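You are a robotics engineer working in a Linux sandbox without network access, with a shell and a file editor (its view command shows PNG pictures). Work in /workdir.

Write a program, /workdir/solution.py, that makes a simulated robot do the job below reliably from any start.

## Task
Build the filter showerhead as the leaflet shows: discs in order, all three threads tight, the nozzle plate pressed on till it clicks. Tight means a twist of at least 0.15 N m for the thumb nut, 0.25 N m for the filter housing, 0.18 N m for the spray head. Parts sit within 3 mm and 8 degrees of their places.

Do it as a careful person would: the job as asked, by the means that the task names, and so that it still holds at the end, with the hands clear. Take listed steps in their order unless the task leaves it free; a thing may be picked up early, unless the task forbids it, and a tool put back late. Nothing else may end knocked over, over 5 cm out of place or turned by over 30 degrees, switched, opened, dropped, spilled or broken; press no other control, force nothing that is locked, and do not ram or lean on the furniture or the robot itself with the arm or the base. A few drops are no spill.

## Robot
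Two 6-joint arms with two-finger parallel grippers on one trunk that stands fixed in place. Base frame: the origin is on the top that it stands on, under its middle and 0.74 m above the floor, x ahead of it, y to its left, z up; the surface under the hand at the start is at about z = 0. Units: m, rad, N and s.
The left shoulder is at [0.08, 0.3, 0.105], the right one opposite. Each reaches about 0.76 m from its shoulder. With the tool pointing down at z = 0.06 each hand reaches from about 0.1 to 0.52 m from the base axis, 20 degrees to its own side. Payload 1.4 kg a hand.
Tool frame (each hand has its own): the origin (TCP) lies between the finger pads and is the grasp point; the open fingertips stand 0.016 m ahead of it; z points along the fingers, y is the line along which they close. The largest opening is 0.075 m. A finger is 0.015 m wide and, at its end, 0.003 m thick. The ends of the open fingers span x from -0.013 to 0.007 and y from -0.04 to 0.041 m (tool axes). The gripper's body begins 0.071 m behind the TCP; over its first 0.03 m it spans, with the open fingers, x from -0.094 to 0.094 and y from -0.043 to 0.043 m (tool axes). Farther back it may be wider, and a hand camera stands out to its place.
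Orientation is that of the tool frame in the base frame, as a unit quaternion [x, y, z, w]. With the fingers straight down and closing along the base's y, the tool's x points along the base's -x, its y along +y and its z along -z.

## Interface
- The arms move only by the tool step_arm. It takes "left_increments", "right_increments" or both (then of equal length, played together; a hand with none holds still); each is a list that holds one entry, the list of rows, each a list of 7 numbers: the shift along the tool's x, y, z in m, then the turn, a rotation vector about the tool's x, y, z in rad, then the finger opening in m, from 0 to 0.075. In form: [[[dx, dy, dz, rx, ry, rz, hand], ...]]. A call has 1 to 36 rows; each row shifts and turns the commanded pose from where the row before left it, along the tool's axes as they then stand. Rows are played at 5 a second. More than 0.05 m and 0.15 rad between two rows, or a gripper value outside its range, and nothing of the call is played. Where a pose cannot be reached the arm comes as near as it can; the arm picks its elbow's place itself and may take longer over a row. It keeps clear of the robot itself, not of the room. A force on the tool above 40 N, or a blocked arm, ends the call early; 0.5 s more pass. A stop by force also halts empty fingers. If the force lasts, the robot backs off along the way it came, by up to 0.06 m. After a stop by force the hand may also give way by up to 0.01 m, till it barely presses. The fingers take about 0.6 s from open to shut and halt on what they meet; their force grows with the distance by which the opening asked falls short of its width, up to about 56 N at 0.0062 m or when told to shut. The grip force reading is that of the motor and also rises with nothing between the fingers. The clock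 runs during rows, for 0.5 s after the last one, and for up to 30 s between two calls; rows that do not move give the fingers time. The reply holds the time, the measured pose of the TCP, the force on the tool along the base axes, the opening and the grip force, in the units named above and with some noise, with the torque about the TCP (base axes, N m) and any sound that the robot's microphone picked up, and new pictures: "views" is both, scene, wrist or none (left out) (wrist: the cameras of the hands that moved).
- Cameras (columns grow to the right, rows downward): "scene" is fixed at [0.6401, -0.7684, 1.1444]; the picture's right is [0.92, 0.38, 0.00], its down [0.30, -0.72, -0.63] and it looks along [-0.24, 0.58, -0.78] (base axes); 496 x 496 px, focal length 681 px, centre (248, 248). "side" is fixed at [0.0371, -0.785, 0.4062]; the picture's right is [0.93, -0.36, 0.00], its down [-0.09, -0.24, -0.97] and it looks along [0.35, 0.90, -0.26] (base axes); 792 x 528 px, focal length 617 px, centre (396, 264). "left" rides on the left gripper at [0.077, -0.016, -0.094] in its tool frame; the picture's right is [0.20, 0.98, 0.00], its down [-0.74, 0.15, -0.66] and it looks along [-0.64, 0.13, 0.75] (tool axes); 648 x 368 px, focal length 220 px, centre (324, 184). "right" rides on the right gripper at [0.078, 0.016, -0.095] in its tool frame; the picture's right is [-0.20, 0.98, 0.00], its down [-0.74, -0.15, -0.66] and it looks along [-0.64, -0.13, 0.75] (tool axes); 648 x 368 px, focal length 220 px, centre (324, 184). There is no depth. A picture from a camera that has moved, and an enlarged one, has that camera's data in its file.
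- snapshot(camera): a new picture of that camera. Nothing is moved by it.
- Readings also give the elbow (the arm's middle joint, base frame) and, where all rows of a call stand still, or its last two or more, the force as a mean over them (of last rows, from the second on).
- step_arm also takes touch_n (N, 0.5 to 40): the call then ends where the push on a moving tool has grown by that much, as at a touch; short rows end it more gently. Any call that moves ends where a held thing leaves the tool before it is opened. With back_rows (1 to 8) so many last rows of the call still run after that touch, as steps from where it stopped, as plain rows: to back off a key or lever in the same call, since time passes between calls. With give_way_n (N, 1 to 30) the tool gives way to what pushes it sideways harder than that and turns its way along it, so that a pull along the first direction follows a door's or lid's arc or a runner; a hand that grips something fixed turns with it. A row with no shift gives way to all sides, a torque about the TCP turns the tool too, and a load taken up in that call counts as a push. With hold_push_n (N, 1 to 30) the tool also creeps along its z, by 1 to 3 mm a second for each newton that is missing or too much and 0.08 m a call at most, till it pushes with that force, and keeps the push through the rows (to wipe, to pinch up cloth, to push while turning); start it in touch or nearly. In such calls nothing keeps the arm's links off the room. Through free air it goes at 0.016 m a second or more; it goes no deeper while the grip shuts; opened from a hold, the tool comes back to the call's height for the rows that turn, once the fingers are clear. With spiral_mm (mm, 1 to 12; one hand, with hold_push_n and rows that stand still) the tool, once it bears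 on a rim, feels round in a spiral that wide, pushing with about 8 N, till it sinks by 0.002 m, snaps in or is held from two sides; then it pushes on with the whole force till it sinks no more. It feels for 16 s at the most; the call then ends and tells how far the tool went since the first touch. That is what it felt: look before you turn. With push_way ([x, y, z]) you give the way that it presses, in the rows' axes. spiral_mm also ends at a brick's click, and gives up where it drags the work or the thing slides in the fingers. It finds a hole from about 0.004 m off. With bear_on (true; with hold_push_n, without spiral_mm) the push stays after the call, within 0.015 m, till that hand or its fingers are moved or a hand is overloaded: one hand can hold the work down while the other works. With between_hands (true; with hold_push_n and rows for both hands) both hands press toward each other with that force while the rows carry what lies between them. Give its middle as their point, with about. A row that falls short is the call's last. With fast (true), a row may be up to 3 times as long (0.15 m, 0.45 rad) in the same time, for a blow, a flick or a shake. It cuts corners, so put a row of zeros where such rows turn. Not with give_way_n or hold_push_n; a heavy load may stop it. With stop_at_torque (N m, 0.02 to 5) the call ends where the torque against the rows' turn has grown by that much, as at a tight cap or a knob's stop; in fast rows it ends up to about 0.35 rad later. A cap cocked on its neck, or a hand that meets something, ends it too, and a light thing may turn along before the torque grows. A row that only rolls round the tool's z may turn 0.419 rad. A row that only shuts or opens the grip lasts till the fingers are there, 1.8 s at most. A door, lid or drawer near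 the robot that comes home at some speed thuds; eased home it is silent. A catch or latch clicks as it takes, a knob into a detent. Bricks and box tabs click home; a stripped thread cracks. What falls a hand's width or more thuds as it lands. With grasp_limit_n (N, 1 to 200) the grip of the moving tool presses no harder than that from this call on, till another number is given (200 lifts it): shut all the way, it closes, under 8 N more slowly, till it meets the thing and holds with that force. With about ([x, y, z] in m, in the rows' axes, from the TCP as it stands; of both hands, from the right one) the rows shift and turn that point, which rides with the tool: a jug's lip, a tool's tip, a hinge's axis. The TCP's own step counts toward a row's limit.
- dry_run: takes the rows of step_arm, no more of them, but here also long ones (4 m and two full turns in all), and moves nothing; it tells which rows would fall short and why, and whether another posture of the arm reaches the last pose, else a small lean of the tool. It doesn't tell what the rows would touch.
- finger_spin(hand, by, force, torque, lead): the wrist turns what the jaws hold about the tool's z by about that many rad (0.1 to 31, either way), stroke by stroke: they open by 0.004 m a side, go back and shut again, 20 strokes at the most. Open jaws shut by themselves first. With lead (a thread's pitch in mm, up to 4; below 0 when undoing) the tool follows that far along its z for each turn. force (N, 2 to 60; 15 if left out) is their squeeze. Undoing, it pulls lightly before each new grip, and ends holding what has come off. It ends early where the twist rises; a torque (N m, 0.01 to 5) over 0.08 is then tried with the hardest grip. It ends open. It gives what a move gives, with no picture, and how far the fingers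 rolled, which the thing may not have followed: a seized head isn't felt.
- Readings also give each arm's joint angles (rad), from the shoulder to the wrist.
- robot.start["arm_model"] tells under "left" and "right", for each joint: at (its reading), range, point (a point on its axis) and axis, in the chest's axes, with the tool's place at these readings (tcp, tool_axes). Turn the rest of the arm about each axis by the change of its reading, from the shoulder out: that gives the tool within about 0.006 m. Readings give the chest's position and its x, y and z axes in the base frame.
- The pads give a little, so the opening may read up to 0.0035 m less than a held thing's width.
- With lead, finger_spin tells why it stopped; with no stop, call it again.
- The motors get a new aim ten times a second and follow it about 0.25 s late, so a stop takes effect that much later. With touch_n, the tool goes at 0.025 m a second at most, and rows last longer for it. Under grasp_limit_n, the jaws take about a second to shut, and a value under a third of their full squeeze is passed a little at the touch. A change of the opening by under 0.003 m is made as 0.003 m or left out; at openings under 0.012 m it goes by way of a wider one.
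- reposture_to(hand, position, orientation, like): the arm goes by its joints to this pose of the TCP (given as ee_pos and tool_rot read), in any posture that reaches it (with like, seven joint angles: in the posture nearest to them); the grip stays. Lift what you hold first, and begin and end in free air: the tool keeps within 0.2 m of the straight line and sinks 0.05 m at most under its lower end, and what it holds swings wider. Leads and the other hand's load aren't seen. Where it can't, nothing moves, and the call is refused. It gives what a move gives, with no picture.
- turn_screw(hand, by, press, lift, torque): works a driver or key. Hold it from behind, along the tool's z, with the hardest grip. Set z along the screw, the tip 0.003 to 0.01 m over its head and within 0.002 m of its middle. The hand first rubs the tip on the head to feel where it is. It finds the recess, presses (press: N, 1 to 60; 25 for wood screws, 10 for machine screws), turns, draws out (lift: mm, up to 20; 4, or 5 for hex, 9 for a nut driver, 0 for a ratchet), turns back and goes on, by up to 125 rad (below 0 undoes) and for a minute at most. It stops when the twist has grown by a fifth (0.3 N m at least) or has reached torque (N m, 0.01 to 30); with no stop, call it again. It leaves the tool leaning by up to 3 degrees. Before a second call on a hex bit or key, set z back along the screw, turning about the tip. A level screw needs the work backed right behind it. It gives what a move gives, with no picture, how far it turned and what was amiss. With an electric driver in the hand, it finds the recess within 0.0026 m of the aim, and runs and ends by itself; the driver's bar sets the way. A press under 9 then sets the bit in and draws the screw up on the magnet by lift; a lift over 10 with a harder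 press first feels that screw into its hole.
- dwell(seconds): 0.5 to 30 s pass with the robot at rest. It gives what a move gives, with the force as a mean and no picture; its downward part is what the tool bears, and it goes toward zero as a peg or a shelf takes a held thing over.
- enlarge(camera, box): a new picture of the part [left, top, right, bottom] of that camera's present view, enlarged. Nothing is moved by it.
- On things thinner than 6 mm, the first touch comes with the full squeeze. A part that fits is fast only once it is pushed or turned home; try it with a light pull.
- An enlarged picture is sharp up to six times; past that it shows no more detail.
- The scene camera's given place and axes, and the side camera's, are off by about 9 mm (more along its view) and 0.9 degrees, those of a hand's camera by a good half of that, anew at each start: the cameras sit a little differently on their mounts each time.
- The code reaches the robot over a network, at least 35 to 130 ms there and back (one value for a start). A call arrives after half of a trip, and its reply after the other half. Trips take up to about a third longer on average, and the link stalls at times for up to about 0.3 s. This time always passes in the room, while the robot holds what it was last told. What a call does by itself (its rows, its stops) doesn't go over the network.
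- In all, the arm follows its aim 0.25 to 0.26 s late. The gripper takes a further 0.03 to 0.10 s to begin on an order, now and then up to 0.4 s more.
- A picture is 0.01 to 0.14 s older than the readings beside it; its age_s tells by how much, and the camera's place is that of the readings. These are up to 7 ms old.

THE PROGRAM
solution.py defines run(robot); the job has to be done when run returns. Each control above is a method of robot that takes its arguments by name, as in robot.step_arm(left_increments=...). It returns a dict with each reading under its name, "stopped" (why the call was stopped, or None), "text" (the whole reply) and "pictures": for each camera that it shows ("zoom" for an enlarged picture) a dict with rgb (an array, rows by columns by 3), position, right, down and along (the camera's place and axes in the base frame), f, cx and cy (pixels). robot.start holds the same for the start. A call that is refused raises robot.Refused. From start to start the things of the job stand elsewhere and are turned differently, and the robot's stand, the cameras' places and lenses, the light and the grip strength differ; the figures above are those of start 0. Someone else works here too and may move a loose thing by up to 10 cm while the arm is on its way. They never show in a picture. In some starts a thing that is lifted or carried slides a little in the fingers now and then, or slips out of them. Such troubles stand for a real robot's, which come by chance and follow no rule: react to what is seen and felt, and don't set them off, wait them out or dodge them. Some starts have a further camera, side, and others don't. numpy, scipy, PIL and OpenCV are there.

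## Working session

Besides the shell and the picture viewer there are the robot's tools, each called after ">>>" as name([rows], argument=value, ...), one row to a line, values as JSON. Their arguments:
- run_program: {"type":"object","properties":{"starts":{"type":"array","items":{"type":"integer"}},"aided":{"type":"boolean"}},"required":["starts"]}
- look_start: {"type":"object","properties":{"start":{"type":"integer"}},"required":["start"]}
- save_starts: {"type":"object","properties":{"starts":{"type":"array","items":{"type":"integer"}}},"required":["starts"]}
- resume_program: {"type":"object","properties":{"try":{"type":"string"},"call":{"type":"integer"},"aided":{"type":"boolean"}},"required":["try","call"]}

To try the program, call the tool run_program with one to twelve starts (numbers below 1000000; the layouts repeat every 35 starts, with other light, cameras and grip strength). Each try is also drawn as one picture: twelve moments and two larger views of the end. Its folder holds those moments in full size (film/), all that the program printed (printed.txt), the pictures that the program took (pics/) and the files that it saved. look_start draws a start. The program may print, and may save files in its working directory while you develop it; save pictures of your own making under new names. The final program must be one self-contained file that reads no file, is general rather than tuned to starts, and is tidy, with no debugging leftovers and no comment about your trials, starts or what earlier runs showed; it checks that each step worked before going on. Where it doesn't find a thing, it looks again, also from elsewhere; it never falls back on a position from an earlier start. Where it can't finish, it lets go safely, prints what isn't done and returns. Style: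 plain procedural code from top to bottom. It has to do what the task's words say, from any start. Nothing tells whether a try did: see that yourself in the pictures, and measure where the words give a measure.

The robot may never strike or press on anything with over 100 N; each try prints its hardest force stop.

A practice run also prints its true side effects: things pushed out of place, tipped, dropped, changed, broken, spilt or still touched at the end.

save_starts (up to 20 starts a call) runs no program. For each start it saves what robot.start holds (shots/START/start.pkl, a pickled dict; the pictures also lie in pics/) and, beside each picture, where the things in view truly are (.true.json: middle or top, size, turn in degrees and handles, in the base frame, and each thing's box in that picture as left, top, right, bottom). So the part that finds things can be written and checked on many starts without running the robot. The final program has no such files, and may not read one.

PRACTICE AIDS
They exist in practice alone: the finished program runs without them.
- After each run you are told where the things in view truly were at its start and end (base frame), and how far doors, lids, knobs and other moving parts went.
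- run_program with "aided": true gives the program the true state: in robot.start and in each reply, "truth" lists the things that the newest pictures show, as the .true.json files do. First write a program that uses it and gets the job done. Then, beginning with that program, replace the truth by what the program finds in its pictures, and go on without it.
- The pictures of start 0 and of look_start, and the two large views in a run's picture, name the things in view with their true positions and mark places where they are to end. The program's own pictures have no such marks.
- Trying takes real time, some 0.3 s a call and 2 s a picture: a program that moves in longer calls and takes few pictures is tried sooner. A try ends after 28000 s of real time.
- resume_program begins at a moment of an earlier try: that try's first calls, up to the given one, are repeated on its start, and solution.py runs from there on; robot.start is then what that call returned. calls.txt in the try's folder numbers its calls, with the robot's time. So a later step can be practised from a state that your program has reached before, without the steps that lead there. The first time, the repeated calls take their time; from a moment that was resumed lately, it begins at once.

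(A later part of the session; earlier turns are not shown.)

```bash
cd /workdir && cat src/j_take.py
```

```text
# ---------------------------------------------------------------- taking a part

def fitting(entry, lands, seat, tips, beyond, grip, tilts):
    return {"entry": entry / 1000, "lands": lands / 1000, "seat": seat / 1000, "tips": tips / 1000, "beyond": beyond / 1000,
            "grip": grip, "tilts": np.radians(tilts)}


# The parts in the leaflet's order. Heights (mm) of a part's foot where it meets the tower, where it is let go and where it ends up;
# how far the fingertips stand over its foot and beyond its middle; the grip in N; the tilts of the hand that suit it.
PARTS = {
    "seal": fitting(74, 88, 60, 1.3, 0, 12, (48, 45, 42)),
    "first mesh": fitting(168, 74, 74, 1.2, 0.5, 15, (42,)),
    "copper disc": fitting(168, 82, 82, 1.5, 1, 15, (38, 42)),
    "calcium disc": fitting(168, 95, 95, 1.5, 1, 15, (34, 38, 30, 42)),
    "carbon disc": fitting(168, 108, 108, 1.5, 1, 15, (34, 38, 30, 42)),
    "clay disc": fitting(168, 121, 121, 1.5, 1, 15, (34, 38, 30, 42)),
    "zeolite disc": fitting(168, 134, 134, 1.5, 1, 15, (34, 38, 30, 42)),
    "second mesh": fitting(168, 147, 147, 1.2, 0.5, 15, (34, 38, 30, 42)),
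    "thumb nut": fitting(168, 164, 155, 3.5, 1.5, 30, (38, 42, 34, 30)),
    "housing": fitting(155, 70.7, 65.2, 70, 10, 30, (60, 66, 72, 78, 84, 90)),
    "flow limiter": fitting(196, 187, 185, 11.5, 1, 10, (42, 46, 38, 34, 30)),
    "washer": fitting(205, 208, 196.2, 1, 0, 3, (42, 46, 50, 38, 34, 30)),
    "spray head": fitting(201, 188, 183, 39, 4, 30, (50, 55, 45, 60, 40)),
    "nozzle plate": fitting(245, 238.2, 236.7, 1.5, 1, 15, (42, 38, 34)),
}
# For each thread: the twist (N m) that is asked for, and that at which running it down ends.
THREADS = {"thumb nut": (0.15, 0.22), "housing": (0.25, 0.28), "spray head": (0.18, 0.22)}
# For each rubber ring: its colour, the opening of the fingers that push it home, and their force (N).
RINGS = {"seal": ("red", 0.0498, 9), "washer": ("black", 0.016, 3)}
# How far the axis of a long part is from upright when it lies on its side.
LYING = {"housing": np.pi / 2, "flow limiter": np.pi / 2, "spray head": 1.27}
PITCH = 0.0016
CORNER = np.array([0.007, 0, 0.016])
HEADINGS = np.radians(np.arange(-180, 180, 6))


def size_of(name):
    """The radius and height of a part."""
    return KINDS[name][1][:, :2].max(0)


def span_of(name):
    """The width of what the fingers close on, and how far its middle lies beside the part's: the seal is taken by its wall."""
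    inner, outer = KINDS[name][1][0, 0], size_of(name)[0]
    return (outer - inner, (outer + inner) / 2) if name == "seal" else (2 * outer, 0)


def gap_for(name):
    return min(WIDE, span_of(name)[0] + (0.01 if name == "seal" else 0.016))


def tower_at(height):
    return np.array([*things["stand"]["p"][:2], height])


def hold_pose(name, p, axis, heading, tilt):
    """The tool pose that holds a part whose foot is at p.

    A ring overhangs its rest, so there the fingers reach under it; they grip higher where the camera would meet the table."""
    axes = frame(axis) @ tool_axes(heading, tilt)
    way = 1 if tilt > -0.5 else -1
    beyond = way * (PARTS[name]["beyond"] + 0.008 * (way * tilt - np.clip(way * tilt, 0.5, 1.05)))
    tips = -0.001 if name in RINGS and 0.012 < p[2] < 0.025 and axis[2] > 0.93 else PARTS[name]["tips"]
    if axis[2] > 0.99:
        tips = max(tips, min(0.022 + 0.078 * np.sin(tilt) - 0.121 * np.cos(tilt) - p[2], 0.6 * size_of(name)[1]))
    return p + apply(frame(axis) @ turn(2, heading), [beyond, span_of(name)[1], tips - 0.012 * min(np.sin(tilt), 0)]) - axes @ CORNER, axes


def ways_up(hand, p):
    """Points on a long and on a short way up from the table; far out, they slant toward the arm."""
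    out = (p - foot(hand))[..., None, :] * [1, 1, 0]
    slant = np.clip((norm(out)[..., None] - 0.52) / 0.1, 0, 1) * unit(out)
    way = np.c_[[0, 0.02, 0.045, 0.075]] * UP - np.c_[[0, 0, 0.012, 0.03]] * slant
    return p[..., None, None, :] + np.stack([way, 0.55 * way], -3)


def way_costs(hand, name, p, axes):
    return awkwardness(hand, ways_up(hand, p), axes[..., None, None, :, :], obstacles(name), gap_for(name)) + [0, 0.5]


def way_up(hand, name, p, axes):
    return ways_up(hand, p)[way_costs(hand, name, p, axes).argmin()]


def clear_height(name):
    """The height of a part's foot at which it is well above the tower."""
    return max(PARTS[name]["entry"], 0.168) + 0.02


def around_tower(name):
    """The obstacles for a hand that works on the tower."""
    posts = obstacles(name)
    return posts[(norm(posts[:, :2] - tower_at(0)[:2]) > 0.01) | (posts[:, 4] > 0)]


def heading_costs(hand, name, p, axes, gap):
    """How awkward each heading is for going down the tower; the tool poses are those for height 0."""
    heights = np.linspace(PARTS[name]["seat"], clear_height(name), 4)
    cost = awkwardness(hand, p[:, None] + heights[:, None] * UP, axes[:, None], around_tower(name), gap)
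    return cost + 0.2 * abs((HEADINGS - bearing(hand, tower_at(0)) + np.pi) % (2 * np.pi) - np.pi)


def best_at_tower(hand, name, tilt):
    """How awkward it is to put a part on the tower with this hand and tilt, and the best heading for it."""
    cost = heading_costs(hand, name, *hold_pose(name, tower_at(0), UP, HEADINGS, tilt), gap_for(name))
    return cost.min(), HEADINGS[cost.argmin()]


def best_on_table(hand, thing, tilt):
    """How awkward it is to take a thing where it lies with this hand and tilt, and the best heading for it."""
    name = thing["name"]
    p, axes = hold_pose(name, thing["p"], thing["axis"], HEADINGS, tilt)
    roll = abs(axes[:, 2, 1])
    level = roll < 0.4
    cost = way_costs(hand, name, p[level], axes[level]).min(-1) + 4 * roll[level]
    cost += 0.2 * (tilt < 0) + 0.05 * (1 + unit(axes[level, :2, 0]) @ unit(thing["p"] - foot(hand))[:2])
    cost += sum(0.3 * np.maximum(np.cos(HEADINGS[level] - grasp[2]), 0) ** 4 for grasp in tried if grasp[0] == name)
    return cost.min(), HEADINGS[level][cost.argmin()]


def choose_grasp(thing, uses):
    """The cost, hand, tilt and heading of the best way to take a thing, among uses given as cost, hand and tilt."""
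    best = np.inf, None, None, None
    for use, hand, tilt in sorted(uses):
        if use < best[0]:
            cost, heading = best_on_table(hand, thing, tilt)
            best = (use + cost, hand, tilt, heading) if use + cost < best[0] else best
    return best


def uses_at_tower(name):
    """The cost, hand and tilt of each way to hold a part at the tower; one that has toppled is taken more from its side."""
    tilts = np.r_[PARTS[name]["tilts"], np.radians([66, 74, 82, 90] if things[name]["axis"][2] < 0.7 and name != "housing" else [])]
    return [(best_at_tower(hand, name, tilt)[0] + 0.03 * rank, hand, tilt) for hand in SIDE for rank, tilt in enumerate(tilts)]


def resting(name, place, lean, yaw):
    """A part with its middle over a place, leaning toward a yaw."""
    thing, axis = thing_at(name, np.zeros(6)), turn(2, yaw) @ turn(1, lean) @ UP
    height = ground(place) - (thing["shape"][:, :2] @ [-np.sin(lean), np.cos(lean)]).min()
    thing.update(p=np.r_[place[:2] - axis[:2] * size_of(name)[1] / 2, height], axis=axis)
    return dict(thing, play=(0.005, 0.002, thing["play"][2] or 0.15 * (lean > 0)))


def free_places(name, lean):
    """A part as it would lie at various free places of the table."""
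    places = np.stack(np.meshgrid(np.arange(0.2, 0.56, 0.02), np.arange(-0.36, 0.37, 0.02)), -1).reshape(-1, 2)
    room, laid = beside(places, obstacles(name)).min(1) - max(size_of(name) * [1, 0.5]), []
    around = np.c_[places, np.zeros(len(places))][:, None] + hoop(35, 0)
    room[share(state["views"], "table", around).mean(-1) < 0.5] = 0
    while room.max() > 0.015 and len(laid) < 120:
        place = places[room.argmax()]
        room[norm(places - place) < 0.07] = 0
        laid += [resting(name, place, lean, yaw) for yaw in np.radians(np.arange(-90, 91, 30) if lean else [0])]
    return laid


def choose_shift(thing, uses):
    """The cost, hand, tilt and heading of the best way to move a thing to an easier place, and the thing as it will lie there."""
    lean = LYING.get(thing["name"], 0) * (thing["axis"][2] < 0.7)
    tilts = np.radians(np.r_[70:131:10, -110:-49:10] if lean else np.r_[-20:41:10, 44, 47, 50, 52])
    picks = sorted((*best_on_table(hand, thing, tilt), hand, tilt) for hand in SIDE for tilt in tilts)[:4]
    best = np.inf, None, None, None, None
    for laid in free_places(thing["name"], lean):
        cost, hand, tilt, _ = choose_grasp(laid, [(cost, hand, tilt) for cost, _, hand, tilt in picks])
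        if cost < best[0]:
            cost += choose_grasp(laid, [use for use in uses if use[0] + cost < best[0]])[0]
        if cost < best[0]:
            best = cost, hand, tilt, best_on_table(hand, thing, tilt)[1], laid
    return best


def best_fit(guesses, views, reach, clear=0.55):
    """The guess that fits the views best once it is refined, and how sure that is; a clear fit ends the search."""
    sure = []
    while len(sure) < len(guesses) and max(sure, default=0) < clear:
        sure.append(min(refine([guesses[len(sure)]], [view], (reach, 3, 1.5, 0.7))[0] for view in views) - 0.02 * bool(sure))
    return guesses[np.argmax(sure)], max(sure)


def seen_closely(hand, thing, reach, least):
    """The thing as a close look from this hand shows it, or None if it is not within reach (mm) of its place."""
    view = close_up(hand, middle_of(thing), max(size_of(thing["name"]) * [1, 0.5]) + reach / 1000)
    guesses = [dict(thing, play=(reach / 2000, 0.003, thing["play"][2]))]
    guesses += [dict(guesses[0], p=thing["p"] + farther * unit(thing["p"] - view["p"]), axis=UP if thing["axis"][2] > 0.97 else thing["axis"])
                for farther in (-reach / 2000, 0, reach / 2000)]
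    seen, sure = best_fit(guesses, [view], reach)
    trace("look", view, [seen], f"{thing['name']} {sure:.2f} {np.round((seen['p'] - thing['p']) * 1000, 1)} {np.round(seen['axis'], 2)}", [thing])  # dev
    return seen if sure > least else None


def holding(hand, name):
    span = span_of(name)[0]
    return (span / 5 if name in RINGS else span - 0.007) < width(hand) < span + 0.003


def grip(hand, name, force):
    """Closes the fingers on a part and tells whether they hold it."""
    fingers(hand, 0, force)
    send(hand, still(hand, 3))
    return holding(hand, name)


def keep_in_hand(hand, thing):
    """Notes how a thing sits in a hand."""
    p, axes = pose(hand)
    held.clear()
    held.update(thing, hand=hand, p=(thing["p"] - p) @ axes, axis=thing["axis"] @ axes)
    radius, height = size_of(thing["name"])
    load[hand] = [(*(held["p"] + along * held["axis"]), radius) for along in np.linspace(min(radius, height / 2), max(height - radius, height / 2), 3)]


def in_hand(hand):
    p, axes = pose(hand)
    thing = dict(held, p=p + axes @ held["p"], axis=axes @ held["axis"])
    return dict(thing, dent=axes[:, 1] * max(0.96 - width(hand) / span_of("washer")[0], 0)) if held["name"] == "washer" else thing


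def let_go(hand):
    load[hand] = ()
    fingers(hand, gap_for(held["name"]), step=0.0031)


def lift(hand, way, axes):
    """Takes the hand up from the table along a way."""
    corners = [pose(hand)] + [(point, axes) for point in way[1:2] if point[2] > pose(hand)[0][2]] + [(way[-1], axes)]
    follow(hand, np.vstack([joints_for(hand, *line(a, b, 0.012)) for a, b in zip(corners, corners[1:])]))


def take(name, hand, tilt, heading, least):
    """Picks a part up if its outline fits at least so well at its place; tells whether it came along."""
    thing = things[name]
    fingers(hand, gap_for(name))
    p, axes = hold_pose(name, thing["p"], thing["axis"], heading, tilt)
    way = way_up(hand, name, p, axes) - p
    travel(hand, joints_for(hand, p + way[-1], axes))
    for reach in (12, 5):
        thing = seen_closely(hand, thing, reach, least)
        if thing is None:
            lift(hand, p + way, axes)
            return False
        p, axes = hold_pose(name, thing["p"], thing["axis"], heading, tilt)
        if reach > 5:
            near = p + (size_of(name)[1] * abs(thing["axis"][2]) / 4 + 0.018) * UP
            glide(hand, near + 0.002 * UP, axes, 0.01)
            settle(hand, near, axes, 0.001, 4)
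    note(thing)
    sink(hand, p, axes, 0.009)
    say("  at", np.round((pose(hand)[0] - p) * 1000, 1))  # dev
    gripped = grip(hand, name, PARTS[name]["grip"])
    say("  grip", status(hand))  # dev
    at, turned = pose(hand)
    keep_in_hand(hand, dict(thing, p=thing["p"] - ((middle_of(thing) - at) @ turned[:, 1] + span_of(name)[1]) * turned[:, 1]))
    tried.append((name, hand, heading))
    if not gripped:
        let_go(hand)
    lift(hand, p + way, axes)
    if gripped and not holding(hand, name):
        raise Trouble(f"the {name} did not come along")
    return gripped


def carry_pose(hand, goal, axes=None, axis=UP):
    """The tool pose, with about these axes, at which the held part has its foot at the goal and this axis."""
    axes = pose(hand)[1] if axes is None else axes
    lean = np.cross(axes @ held["axis"], axis)
    axes = rot(unit(lean) * np.arcsin(norm(lean))) @ axes
    return goal - axes @ held["p"], axes


def lay_down(hand, laid, tilt):
    """Puts the held part on the table, to lie as given."""
    axes = hold_pose(laid["name"], laid["p"], laid["axis"], best_on_table(hand, laid, tilt)[1], tilt)[1]
    p, axes = carry_pose(hand, laid["p"], axes, laid["axis"])
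    way = way_up(hand, laid["name"], p, axes) - p
    travel(hand, joints_for(hand, p + way[-1], axes))
    glide(hand, p + 0.015 * UP, axes)
    sink(hand, p - 0.002 * UP, axes, 0.009)
    let_go(hand)
    note(laid)
    lift(hand, p + way, axes)


def put_aside(hand):
    """Lays the held part on the handiest free place of the table."""
    tilt = np.arctan2(-held["axis"][0], -held["axis"][2])
    places = free_places(held["name"], LYING.get(held["name"], 0) * (abs(tilt) > 1.1 or held["name"] == "housing"))
    ways = [(best_on_table(hand, laid, tilt - less)[0] + 5 * less, less, laid) for laid in places for less in (0, 0.15)]
    cost, less, laid = min(ways, key=lambda way: way[0], default=(np.inf, 0, None))
    if np.isinf(cost):
        raise Trouble(f"there is no place to lay the {held['name']} down")
    held["axis"] = turn(1, -less) @ held["axis"]
    lay_down(hand, laid, tilt - less)


def resting_ways(thing):
    """The ways in which a part may have come to rest where it is sighted."""
    name, place = thing["name"], middle_of(thing)
    leans = [LYING[name]] if name in LYING else [0.35, 0.75, 1.5]
    toppled = [resting(name, place, lean, yaw) for lean in leans for yaw in np.radians(np.arange(0, 360, 10 + 10 * len(leans)))]
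    return [thing] if name == "housing" else [resting(name, place, 0, 0)] + toppled


def looks_at(place, distance, radius):
    """Pictures of a place from two sides, as far as the arms get there."""
    views = []
    for hand in sorted(SIDE, key=lambda hand: norm(place - foot(hand))):
        for swing in (-0.7, 0.7):
            if len(views) < 2 and look_at(hand, place, 0.2, distance, swing, more_posts=[post(place, 0.04, 0.065)]):
                views.append(close_up(hand, place, radius))
        travel(hand, REST)
    return views


def find_again(name, place):
    """Looks for a part near a place, then all over the table, and makes sure of it from close by; tells whether it is found."""
    marks, (radius, height) = MARKS[KINDS[name][0]][0][0][0, 2], size_of(name)
    drops = {marks - min(level, height) for level in (marks, radius)}
    for swing in (None, 0, 0.15):
        if swing is None:
            views, around = looks_at(place * [1, 1, 0], 0.3, 1), (place, 0.18)
        else:
            views, around = sweep("left", swing) + sweep("right", swing), (TABLE, 0.62)
        found = [thing for drop in drops if views for thing in sightings(name, views, *around, obstacles(name, "board", "stand", *RINGS), drop)]
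        for sighted in sorted(found, key=lambda thing: -thing["sure"])[:3]:
            say("  sighted", swing, round(sighted["sure"], 2), np.round(middle_of(sighted) * 1000))  # dev
            ways = resting_ways(sighted)
            close = looks_at(middle_of(ways[0]), 0.16, max(radius, height / 2) + 0.02) if sighted["sure"] > 0.35 else []
            thing, sure = best_fit(ways, close, 10, 0.65) if close else (None, 0)
            for k, view in enumerate(close): trace("again", view, [thing], f"{name} {sure:.2f}", n=k)  # dev
            if close: say("  found", round(sure, 2), np.round(middle_of(thing) * 1000), thing["axis"].round(2))  # dev
            if sure > (0.34 if name == "housing" else 0.44):
                note(thing)
                return True
    return False


def fetch(name):
    """Takes a part in a way that suits the tower, by way of an easier place if need be; gives the hand and its tilt."""
    shifted = False
    for count in range(6):
        uses = uses_at_tower(name)
        cost, hand, tilt, heading = choose_grasp(things[name], uses)
        shift = choose_shift(things[name], uses) if cost > 0.6 and not shifted or np.isinf(cost) else (np.inf,)
        laid = None
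        say(name, hand, round(cost, 2), "shift", shift[:2])  # dev
        if shift[0] + 0.2 < cost:
            cost, hand, tilt, heading, laid = shift
        if np.isinf(cost):
            raise Trouble(f"neither hand can take the {name}")
        travel(OTHER[hand], REST)
        say("  take", np.degrees([tilt, heading]).round(), np.round(things[name]["p"] * 1000), np.round(things[name]["axis"], 2))  # dev
        if not take(name, hand, tilt, heading, max((0.38 if name == "housing" else 0.44) - 0.04 * count, 0.3)):
            if not find_again(name, middle_of(things[name])):
                raise Missing(f"the {name} is nowhere to be seen")
        elif laid is None:
            return hand, tilt
        else:
            lay_down(hand, laid, tilt)
            travel(hand, REST)
            shifted = True
    raise Trouble(f"the {name} could not be picked up")
```

```bash
cd /workdir && cat src/k_fit.py src/l_run.py src/dev.py
```

```text
# ---------------------------------------------------------------- putting a part on the tower

def watch_tower(hand, height, heading):
    """Sets a hand's camera to see the tower across a heading; tells whether it got there."""
    swing = (heading - bearing(hand, tower_at(0))) % np.pi - np.pi / 2
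    return look_at(hand, tower_at(height), 0.7, 0.25, swing, 0, [post(tower_at(0), 0.085, 0.4)])


def tower_view(hand, thing):
    """A close-up of a part at the tower, with the camera placed by the tower itself; None if that is not made out."""
    view, tower = close_up(hand, thing["p"] - 0.005 * UP, 0.045), dict(things["stand"], play=(0.003, 0.0005, 0.01))
    if refine([tower], [view], (6, 3, 1.5, 0.7))[0] < 0.2:
        return None
    if thing["name"] in RINGS:
        view = filtered(view, RINGS[thing["name"]][0])
    back, height = rot(np.cross(tower["axis"], UP)), thing["p"][2]
    state["askew", hand] = tower["p"] + height * tower["axis"] - tower_at(height)
    return dict(view, p=tower_at(0) + back @ (view["p"] - tower["p"]), R=back @ view["R"], tower=things["stand"])


def seen_on_tower(guesses, hands, reach, least=0.25):
    """A part at the tower as the hands' cameras show it; None if they show it near none of the guesses."""
    weights, places = [], []
    for hand in hands:
        view = tower_view(hand, guesses[0])
        part, sure = best_fit([dict(guess, play=(reach / 2000, reach / 2000, 0.1)) for guess in guesses], [view], reach) if view else (None, 0)
        if view: trace("tower", view, [things["stand"], part], f"{hand} {sure:.2f} {np.round((part['p'] - tower_at(0)) * 1000, 1)} {np.round(np.degrees(part['axis'])[:2], 1)} {np.round(state['askew', hand] * 1000, 1)}", [things["stand"], guesses[0]])  # dev
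        if sure > least:
            side = unit(np.cross(UP, part["p"] - view["p"]))
            weights.append(sure ** 2 * (np.outer(side, side) + 0.03 * np.eye(3)))
            places.append(weights[-1] @ np.array([part["p"], part["axis"]]).T)
            guesses, reach = [part] + guesses, min(reach, 5)
    if not weights:
        return None
    p, axis = np.linalg.solve(sum(weights), sum(places)).T
    return dict(guesses[0], p=p, axis=unit(axis))


def swivelled(hand, angle):
    """The held part as it would be had it turned between the fingertips."""
    thing, (p, axes) = in_hand(hand), pose(hand)
    tips, turned = p + axes @ CORNER, rot(angle * axes[:, 1])
    return dict(thing, p=tips + turned @ (thing["p"] - tips), axis=turned @ thing["axis"])


def axis_for(part):
    """The axis with which a part is put on: upright, but a ring may keep a slight lean."""
    return part["axis"] if part["name"] in RINGS and norm(part["axis"][:2]) < 0.25 else UP


def align(hand, hands, goal):
    """Measures how the part sits in the fingers and brings it upright to the goal over the tower."""
    for reach in (10, 4, 4, 4):
        if not holding(hand, held["name"]):
            raise Trouble(f"the {held['name']} is no longer in the fingers")
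        part = seen_on_tower([swivelled(hand, angle) for angle in (0, 0.2, -0.2, 0.4, -0.4)], hands, reach)
        if part is None:
            raise Trouble(f"the {held['name']} is not seen in the fingers")
        say("  off", np.round((part["p"] - goal) * 1000, 1), np.round(np.degrees(part["axis"][:2]), 1))  # dev
        keep_in_hand(hand, part)
        axis = axis_for(part)
        settle(hand, *carry_pose(hand, goal, axis=axis), 0.0007, 4)
        if norm((part["p"] - goal)[:2]) < 0.002 and norm(part["axis"] - axis) < 0.05:
            return


def lower(hand, name):
    """Lets the held part down to where it lands, feeling to and fro while it is held up; tells whether it got there."""
    entry, lands, axis = PARTS[name]["entry"], PARTS[name]["lands"], axis_for(in_hand(hand))
    p, axes = carry_pose(hand, tower_at(max(entry - 0.006, lands - 0.002)), axis=axis)
    for offset in [np.zeros(3), *hoop(1.3, 0, 6)[[0, 3, 1, 4, 2, 5]]]:
        sink(hand, p + offset, axes, 0.015)
        say("  sunk", np.round((in_hand(hand)["p"] - tower_at(0)) * 1000, 1), status(hand))  # dev
        if in_hand(hand)["p"][2] < max(entry - 0.003, lands + 0.001):
            if lands < entry - 0.007:
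                sink(hand, *carry_pose(hand, tower_at(lands - 0.002) + offset / 2), 0.008)
                say("  landed", np.round((in_hand(hand)["p"] - tower_at(0)) * 1000, 1), status(hand))  # dev
            return in_hand(hand)["p"][2] < lands + 0.003 + 0.3 * max(entry - lands, 0)
    return False


def rise(hand, height):
    p, axes = pose(hand)
    glide(hand, p + height * UP, axes, 0.008)


def put_on(name):
    """Fetches a part and lets it go on the tower."""
    hand, tilt = fetch(name)
    heading, over = best_at_tower(hand, name, tilt)[1], max(PARTS[name]["entry"] + 0.008, PARTS[name]["lands"] + 0.002)
    p, axes = carry_pose(hand, tower_at(0), tool_axes(heading, tilt))
    travel(hand, joints_for(hand, p + clear_height(name) * UP, axes))
    hands = [hand, OTHER[hand]] if watch_tower(OTHER[hand], over, heading) else [hand]
    glide(hand, p + (over + 0.002) * UP, axes, 0.006)
    settle(hand, p + over * UP, axes, 0.001, 3)
    for _ in range(3):
        align(hand, hands, tower_at(over))
        if lower(hand, name):
            break
        rise(hand, over - in_hand(hand)["p"][2])
    else:
        raise Trouble(f"the {name} does not go on")
    let_go(hand)
    note(dict(things[name], p=tower_at(PARTS[name]["lands"]), axis=UP))
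    rise(hand, clear_height(name) - PARTS[name]["lands"])
    return hands


# ---------------------------------------------------------------- driving a part home

def tips_height(hand):
    p, axes = pose(hand)
    return (p + axes @ CORNER)[2]


def tips_over(name, tilt, gap, wish=None):
    """Brings the handiest pair of fingertips over the tower, along a wished heading; gives the hand, heading and pose for height 0."""
    axes = tool_axes(HEADINGS, tilt)
    p = tower_at(0) - axes @ CORNER
    costs = {hand: heading_costs(hand, name, p, axes, gap) + (0 if wish is None else 4 * np.sin(HEADINGS - wish) ** 2) for hand in SIDE}
    hand = min(SIDE, key=lambda hand: costs[hand].min())
    k = costs[hand].argmin()
    if np.isinf(costs[hand][k]):
        raise Trouble(f"neither hand can press on the {name}")
    travel(OTHER[hand], REST)
    fingers(hand, gap)
    travel(hand, joints_for(hand, p[k] + (clear_height(name) + 0.01) * UP, axes[k]))
    return hand, HEADINGS[k], p[k], axes[k]


def bear_down(hand, goal, force):
    """Pushes down toward a posture ever harder, up to a force or a snap, and eases off; tells whether a snap was heard."""
    heard, push = False, 0
    while push < force and not heard:
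        if not follow(hand, [goal] * 3, 1, push + np.array([1, 2, 3])):
            return "heard:" in state["reply"]["text"]
        heard, push = "heard:" in state["reply"]["text"], push + 3
        state["zs"] = state.get("zs", [])[:push // 3 - 1] + [round(float(tips_height(hand)) * 1000, 1)]  # dev
    say("  pushed", push, state["zs"], status(hand))  # dev
    follow(hand, [joints(hand)] * (push // 3 + 1), 1, np.arange(push, -1, -3))
    return heard


def ring_guesses(name):
    """A ring at the heights and leans that it may have on the way to its seat."""
    seat, entry, radius = PARTS[name]["seat"], PARTS[name]["entry"], size_of(name)[0]
    return [dict(things[name], p=tower_at(height) + lift * radius * lean, axis=unit(UP + lean / radius)) for lift in (0, 3, 6, 9, 12)
            for height in np.arange(seat + lift / 1000, entry + 0.002, 0.003) for lean in hoop(lift, 0, 8 if lift else 1)]


def hover(hand, name, p, axes):
    settle(hand, p + (PARTS[name]["entry"] + 0.013) * UP, axes, 0.0007, 3)


def nudge(hand, name, p, axes):
    """Shifts a ring sideways to the middle between the fingers."""
    outer = size_of(name)[0]
    fingers(hand, 2 * outer + 0.016)
    sink(hand, p + (PARTS[name]["seat"] + 0.003) * UP, axes)
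    fingers(hand, 2 * outer, step=0.0031)
    say("  nudged", np.round((pose(hand)[0] - p) * 1000, 1), status(hand))  # dev
    fingers(hand, 2 * outer + 0.016)
    hover(hand, name, p, axes)
    fingers(hand, RINGS[name][1])


def push_home(hand, name, p, axes, inward, force):
    """Pushes a ring down with a fingertip on each side, starting inward of its high side and drawing that over the edge."""
    p = p + (PARTS[name]["seat"] + size_of(name)[1]) * UP
    sink(hand, p + inward - 0.001 * UP, axes, 0.03)
    say("  combed", round(tips_height(hand) * 1000, 1), np.round(inward * 1000, 1))  # dev
    caught = abs(tips_height(hand) - PARTS[name]["entry"]) < 0.0015
    bear_down(hand, joints_for(hand, p - inward if caught else p + inward, axes), force)


def comb(name):
    """Pushes a ring down, each time at its highest side; tells whether it is then seen in its seat."""
    (_, gap, force), seat, outer = RINGS[name], PARTS[name]["seat"], size_of(name)[0]
    depth, wish, pushes, unseen, home = PARTS[name]["entry"] - seat, None, 0, 0, False
    for count in range(12):
        hand, heading, p, axes = tips_over(name, np.radians(50), gap, wish)
        for step in ("nudge", "push", "check"):
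            hover(hand, name, p, axes)
            ring = seen_on_tower(ring_guesses(name), [hand], 4)
            unseen, wish = (unseen + 1) * (ring is None), heading + 1.2
            if unseen:
                break
            high, lean = ring["p"][2] + outer * norm(ring["axis"][:2]) - seat, ring["axis"] @ axes[:, 1]
            home = pushes > 0 and high < min(0.0018 + 0.0002 * count, 0.003)
            if norm(ring["axis"][:2]) > 0.03:
                wish = np.arctan2(ring["axis"][1], ring["axis"][0]) + np.pi / 2
            say("  ring", count, step, hand, np.degrees([heading, wish]).round(), round(high * 1000, 1), np.round(np.degrees(ring["axis"][:2])))  # dev
            if home or (not count and norm(ring["axis"][:2]) > 1.2 * abs(lean) + 0.03):
                break
            middle = p + (state["askew", hand] @ axes[:, 1]) * axes[:, 1]
            if step == "nudge" and high > depth - 0.0005:
                nudge(hand, name, middle, axes)
            if step == "push":
                most = (0.0014, 0.0008, 0.002)[pushes % 3] + 0.0013 * (high > depth - 0.0033)
                push_home(hand, name, middle, axes, np.clip(0.02 * lean, -most, most) * axes[:, 1], force + 3 * (pushes > 3))
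                pushes += 1
        rise(hand, clear_height(name) - tips_height(hand))
        if home or unseen > 2:
            break
    return home


def press(name):
    """Presses on the middle of the plate with the shut fingertips; tells whether it clicked."""
    hand, _, p, axes = tips_over(name, np.radians(40), 0.0)
    top = PARTS[name]["lands"] + size_of(name)[1]
    sink(hand, p + (top - 0.002) * UP, axes)
    clicked = bear_down(hand, joints(hand), 36)
    rise(hand, 0.03)
    return clicked


def twist(hand):
    """The clockwise twist that a hand puts on the tower."""
    return reading(hand, "moment")[2] + np.cross(pose(hand)[0] - tower_at(0), reading(hand, "ft_force"))[2]


def heading_of(hand):
    return np.arctan2(*pose(hand)[1][1::-1, 2])


def widest_stroke(name):
    """The hand and tilt that turn a part farthest at one go, the heading at which to come down, and the stroke's first and last."""
    strokes = []
    for hand in SIDE:
        for rank, tilt in enumerate(PARTS[name]["tilts"]):
            cost, heading = best_at_tower(hand, name, tilt)
            turns = np.radians(np.arange(-120, 121, 5))
            p, axes = hold_pose(name, tower_at(PARTS[name]["seat"]), UP, heading + turns, tilt)
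            free = np.isfinite(awkwardness(hand, p[:, None], axes[:, None], around_tower(name), gap_for(name)))
            ends = np.r_[turns[~free | (slack(joints_for(hand, p, axes)) < 0.08)], turns[[0, -1]]]
            first, last = ends[ends >= 0].min() - 0.09, ends[ends <= 0].max() + 0.09
            strokes.append((cost + 0.1 * rank + last - first, hand, tilt, heading, heading + first, heading + last))
    if np.isinf(min(strokes)[0]):
        raise Trouble(f"neither hand can turn the {name}")
    return min(strokes)[1:]


def swing_round(hand, name, height, tilt, headings, **options):
    """Turns a hand about the tower through these headings; tells whether nothing stopped it."""
    return follow(hand, joints_for(hand, *hold_pose(name, tower_at(height), UP, np.array(headings), tilt)), **options)


def steps(start, end, size):
    return np.linspace(start, end, int(abs(end - start) / size) + 2)[1:]


def tighten(hand, name, height, tilt, last, tight):
    """Turns a snug part on by small steps, at most to the last heading; tells whether it took this twist."""
    twists = [0, 0]
    for heading in steps(heading_of(hand), last, 0.015)[:30]:
        swing_round(hand, name, height, tilt, [heading], rest=2)
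        twists.append(twist(hand))
        if np.mean(twists[-3:]) >= tight or (len(twists) > 13 and max(twists[-4:]) < 0.6 * tight):
            break
    say("  twists", np.round(twists[2:], 2))  # dev
    return np.mean(twists[-3:]) >= tight


def screw(name):
    """Runs a part down its thread stroke by stroke and tightens it; tells whether the twist was reached."""
    hand, tilt, middle, first, last = widest_stroke(name)
    say("  screw", hand, np.degrees([tilt, middle, first, last]).round())  # dev
    (asked, snug), height, heading, stops = THREADS[name], PARTS[name]["lands"], middle, 0
    travel(OTHER[hand], REST)
    fingers(hand, gap_for(name))
    travel(hand, joints_for(hand, *hold_pose(name, tower_at(clear_height(name)), UP, heading, tilt)))
    glide(hand, *hold_pose(name, tower_at(height), UP, heading, tilt), 0.008)
    for _ in range(int(60 / (first - last))):
        start = middle if stops % 2 else first
        swing_round(hand, name, height, tilt, steps(heading, start, 0.13))
        settle(hand, *hold_pose(name, tower_at(height), UP, start, tilt), 0.001, 3)
        gripped = grip(hand, name, 200 if name == "thumb nut" else PARTS[name]["grip"])
        free = not gripped or swing_round(hand, name, height, tilt, steps(start, last, 0.08), push=2, stop_at_torque=snug)
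        done = not free and tighten(hand, name, height, tilt, last, asked * max(1.6 - 0.1 * stops, 1.3))
        heading, stops = heading_of(hand), 0 if free else stops + 1
        say("  stroke", np.degrees(heading).round(), round(twist(hand), 2), round(height * 1000, 1), round((tips_height(hand) - PARTS[name]["tips"]) * 1000, 1), width(hand))  # dev
        height = max(PARTS[name]["seat"], height - PITCH * (start - heading) / (2 * np.pi))
        follow(hand, [joints(hand)] * 2)
        fingers(hand, gap_for(name))
        if done or not gripped:
            break
    swing_round(hand, name, height, tilt, steps(heading, middle, 0.13))
    rise(hand, clear_height(name) - height)
    return done


# ---------------------------------------------------------------- the job

def on_tower(name):
    """Guesses for a part on the tower, from its seat upward; its foot is left out, as the part below shows the same rim."""
    heights = np.linspace(PARTS[name]["seat"], PARTS[name]["entry"], int((PARTS[name]["entry"] - PARTS[name]["seat"]) / 0.008) + 2)
    return [{**things[name], "p": tower_at(height), "axis": UP, "from": 0.002} for height in heights[:5]]


def look_on_tower(name):
    """The part as a look at the tower from the side shows it, or None."""
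    for hand in SIDE:
        travel(hand, REST)
    for hand in sorted(SIDE, key=lambda hand: norm(tower_at(0) - foot(hand))):
        if watch_tower(hand, PARTS[name]["seat"], bearing(hand, tower_at(0)) + np.pi / 2):
            part = seen_on_tower(ring_guesses(name), [hand], 4, 0.3) if name in RINGS else seen_on_tower(on_tower(name), [hand], 6, 0.43)
            travel(hand, REST)
            if part is not None and part["p"][2] > PARTS[name]["seat"] - 0.003:
                return part
    return None


def seated(name, part):
    return part is not None and norm(part["p"] - tower_at(PARTS[name]["seat"])) < 0.003 and norm(part["axis"][:2]) < 0.12


def drive_home(name, hands):
    """Pushes, screws or presses a part into its seat, as it needs; tells whether it sits there."""
    if name in RINGS:
        return comb(name)
    if name in THREADS or name == "nozzle plate":
        return (screw if name in THREADS else press)(name) and seated(name, look_on_tower(name))
    return seated(name, seen_on_tower(on_tower(name), hands[-1:], 6, 0.43)) or seated(name, look_on_tower(name))


def empty_hands():
    """Lays down what a hand still holds, and takes both hands away."""
    for hand in SIDE:
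        if len(load[hand]):
            (put_aside if holding(hand, held["name"]) and "gone" not in held else let_go)(hand)
    for hand in sorted(SIDE, key=lambda hand: norm(pose(hand)[0] - tower_at(0.15))):
        travel(hand, REST)


def fit(name):
    """Puts a part on the tower and drives it home; after a mishap, it finds out where the part is and goes on from there."""
    placed = False
    for _ in range(6):
        try:
            if drive_home(name, [] if placed else put_on(name)):
                return
            print(f"The {name} does not sit in its place yet.")
        except Missing:
            raise
        except Trouble as trouble:
            print(f"A mishap: {trouble}.")
            say("TROUBLE", trouble)  # dev
        truth(name)  # dev
        for hand in SIDE:
            if len(load[hand]):
                note(dict(things[name], p=in_hand(hand)["p"] * [1, 1, 0]))
        empty_hands()
        placed = norm((things[name]["p"] - tower_at(0))[:2]) < 0.05 and look_on_tower(name) is not None
        if not placed and not find_again(name, things[name]["p"]):
            raise Missing(f"the {name} is nowhere to be seen")
    raise Trouble(f"the {name} could not be fitted")


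def add_to_tower(name):
    seat = PARTS[name]["seat"]
    shape = KINDS[name][1] + [0, seat, 0]
    note(dict(things[name], p=tower_at(seat), axis=UP))
    things["stand"]["shape"] = np.vstack([things["stand"]["shape"], [0, shape[0, 1], 0], shape, [0, shape[-1, 1], 0]])
    built.append(name)


def assemble():
    for name in PARTS:
        if name not in built:
            fit(name)
            add_to_tower(name)
            done_with(name)  # dev


def run(robot):
    begin(robot)
    try:
        survey()
        done_with("survey")  # dev
        assemble()
    except (Trouble, robot.Refused) as trouble:
        print(f"Stopped: {trouble}. Not done: {', '.join(name for name in PARTS if name not in built)}.")
        checkpoint("stopped")  # dev
    try:
        empty_hands()
    except (Trouble, robot.Refused) as trouble:
        print(f"The hands are not clear: {trouble}.")


# ---- development only
import pickle, time, os, resource
np.set_printoptions(precision=4,suppress=True,linewidth=200)
rad=np.radians
_command=command
def say(*a): open('log.txt','a').write(' '.join(str(x) for x in a)+'\n')
def command(name,**kw):
    r=_command(name,**kw); state['n']=state.get('n',0)+1
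    if r.get('stopped'): say('STOP',state['n'],r['stopped'][:150])
    for l in r["text"].split("\n") if name!="dry_run" else []:
        if ('sound' in l or 'heard' in l or 'reach' in l or 'commanded' in l) and not l.startswith('stopped'): say('  TEXT',state['n'],l[:200])
    for t in r.get('truth',[]) or []: state.setdefault('truth',{})[t['name']]=t
    return r
SLIM=('hand','other','q','gap','f','c','rgb','p','R','tower')
def slim(v): return {k:x for k,x in v.items() if k in SLIM}
def checkpoint(tag):
    s={k:v for k,v in state.items() if k not in('robot','views')}
    for h in SIDE:
        if ('tips',h) in s: s['tips',h]=({k:x for k,x in state['tips',h][0].items() if k in('hand','q','gap','f','c')},state['tips',h][1])
    s['reply']={k:v for k,v in state['reply'].items() if k!='pictures'}
    if 'views' in state and state.get('saved') is not state['views']:
        state['viewfile']=s['viewfile']=f'views_{state["n"]}.pkl'; pickle.dump([slim(v) for v in state['views']],open(s['viewfile'],'wb')); state['saved']=state['views']
    s.pop('saved',None)
    pickle.dump((s,errors,aim,opening,load,things,held,built),open(f'ck_{tag.replace(" ","_")}.pkl','wb')); say('== checkpoint',tag,'call',state['n'],'t',state['reply']['t'],'cpu',round(time.process_time()),'MB',resource.getrusage(resource.RUSAGE_SELF).ru_maxrss//1024,'wall',round(time.time())%100000)
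def done_with(tag):
    if tag=='survey': say(' '.join(f"{n[:4]}:{t.get('sure',0)*100:.0f}" for n,t in things.items()))
    checkpoint(tag)
def restore(robot,path):
    s,*rest=pickle.load(open('/workdir/runs/'+path,'rb')); state.update(s,robot=robot)
    for a,b in zip((errors,aim,opening,load,things,held),rest): a.update(b)
    if len(rest)>6: built[:]=rest[6]; state['views']=pickle.load(open('/workdir/runs/'+os.path.dirname(path)+'/'+s['viewfile'],'rb'))
def status(h):
    return f"n{state['n']} F {reading(h,'ft_force')} w {width(h)} g {reading(h,'grasp_force')}"
TN={'first mesh':'mesh','second mesh':'mesh','housing':'filter housing','seal':'housing seal','washer':'rubber','copper disc':'copper','clay disc':'clay','zeolite disc':'zeo','carbon disc':'carb','calcium disc':'calc'}
def trace(tag,view,objs,text,first=(),n=None):
    if n is None: say(' ',tag,state['n'],text)
    os.makedirs('views',exist_ok=True)
    pickle.dump(dict(slim(view),objs=objs,first=first,text=text,errors=dict(errors),cast=state.get(('cast',view['hand']))),open(f'views/{state["n"]:04d}_{"" if n is None else "%02d_"%n}{tag}.pkl','wb'))
def truth(name,h=None):
    if 'truth' not in state: return
    r=command('step_arm',left_increments=[still('left',1)],views='both')
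    for t in r.get('truth',[]):
        if t['name'].startswith(TN.get(name,name)):
            say('  TRUE',name,np.round(np.array(t['centre'])*1000).astype(int),'tilt',t['tilt'],'yaw',t['yaw'],'size',t['size'])
def resume(robot,table):
    t=robot.start['t']; path=min(table,key=lambda k:abs(table[k]-t))
    restore(robot,path); state['reply']=robot.start
    for h in SIDE: opening[h]=round(width(h),4) if width(h)<0.07 else WIDE; load[h]=(); rebase(h)
    say('resumed',path); return path
def show(*heads):
    print(''.join(l[:150] for l in open('log.txt') if l.strip().startswith(heads)))
```

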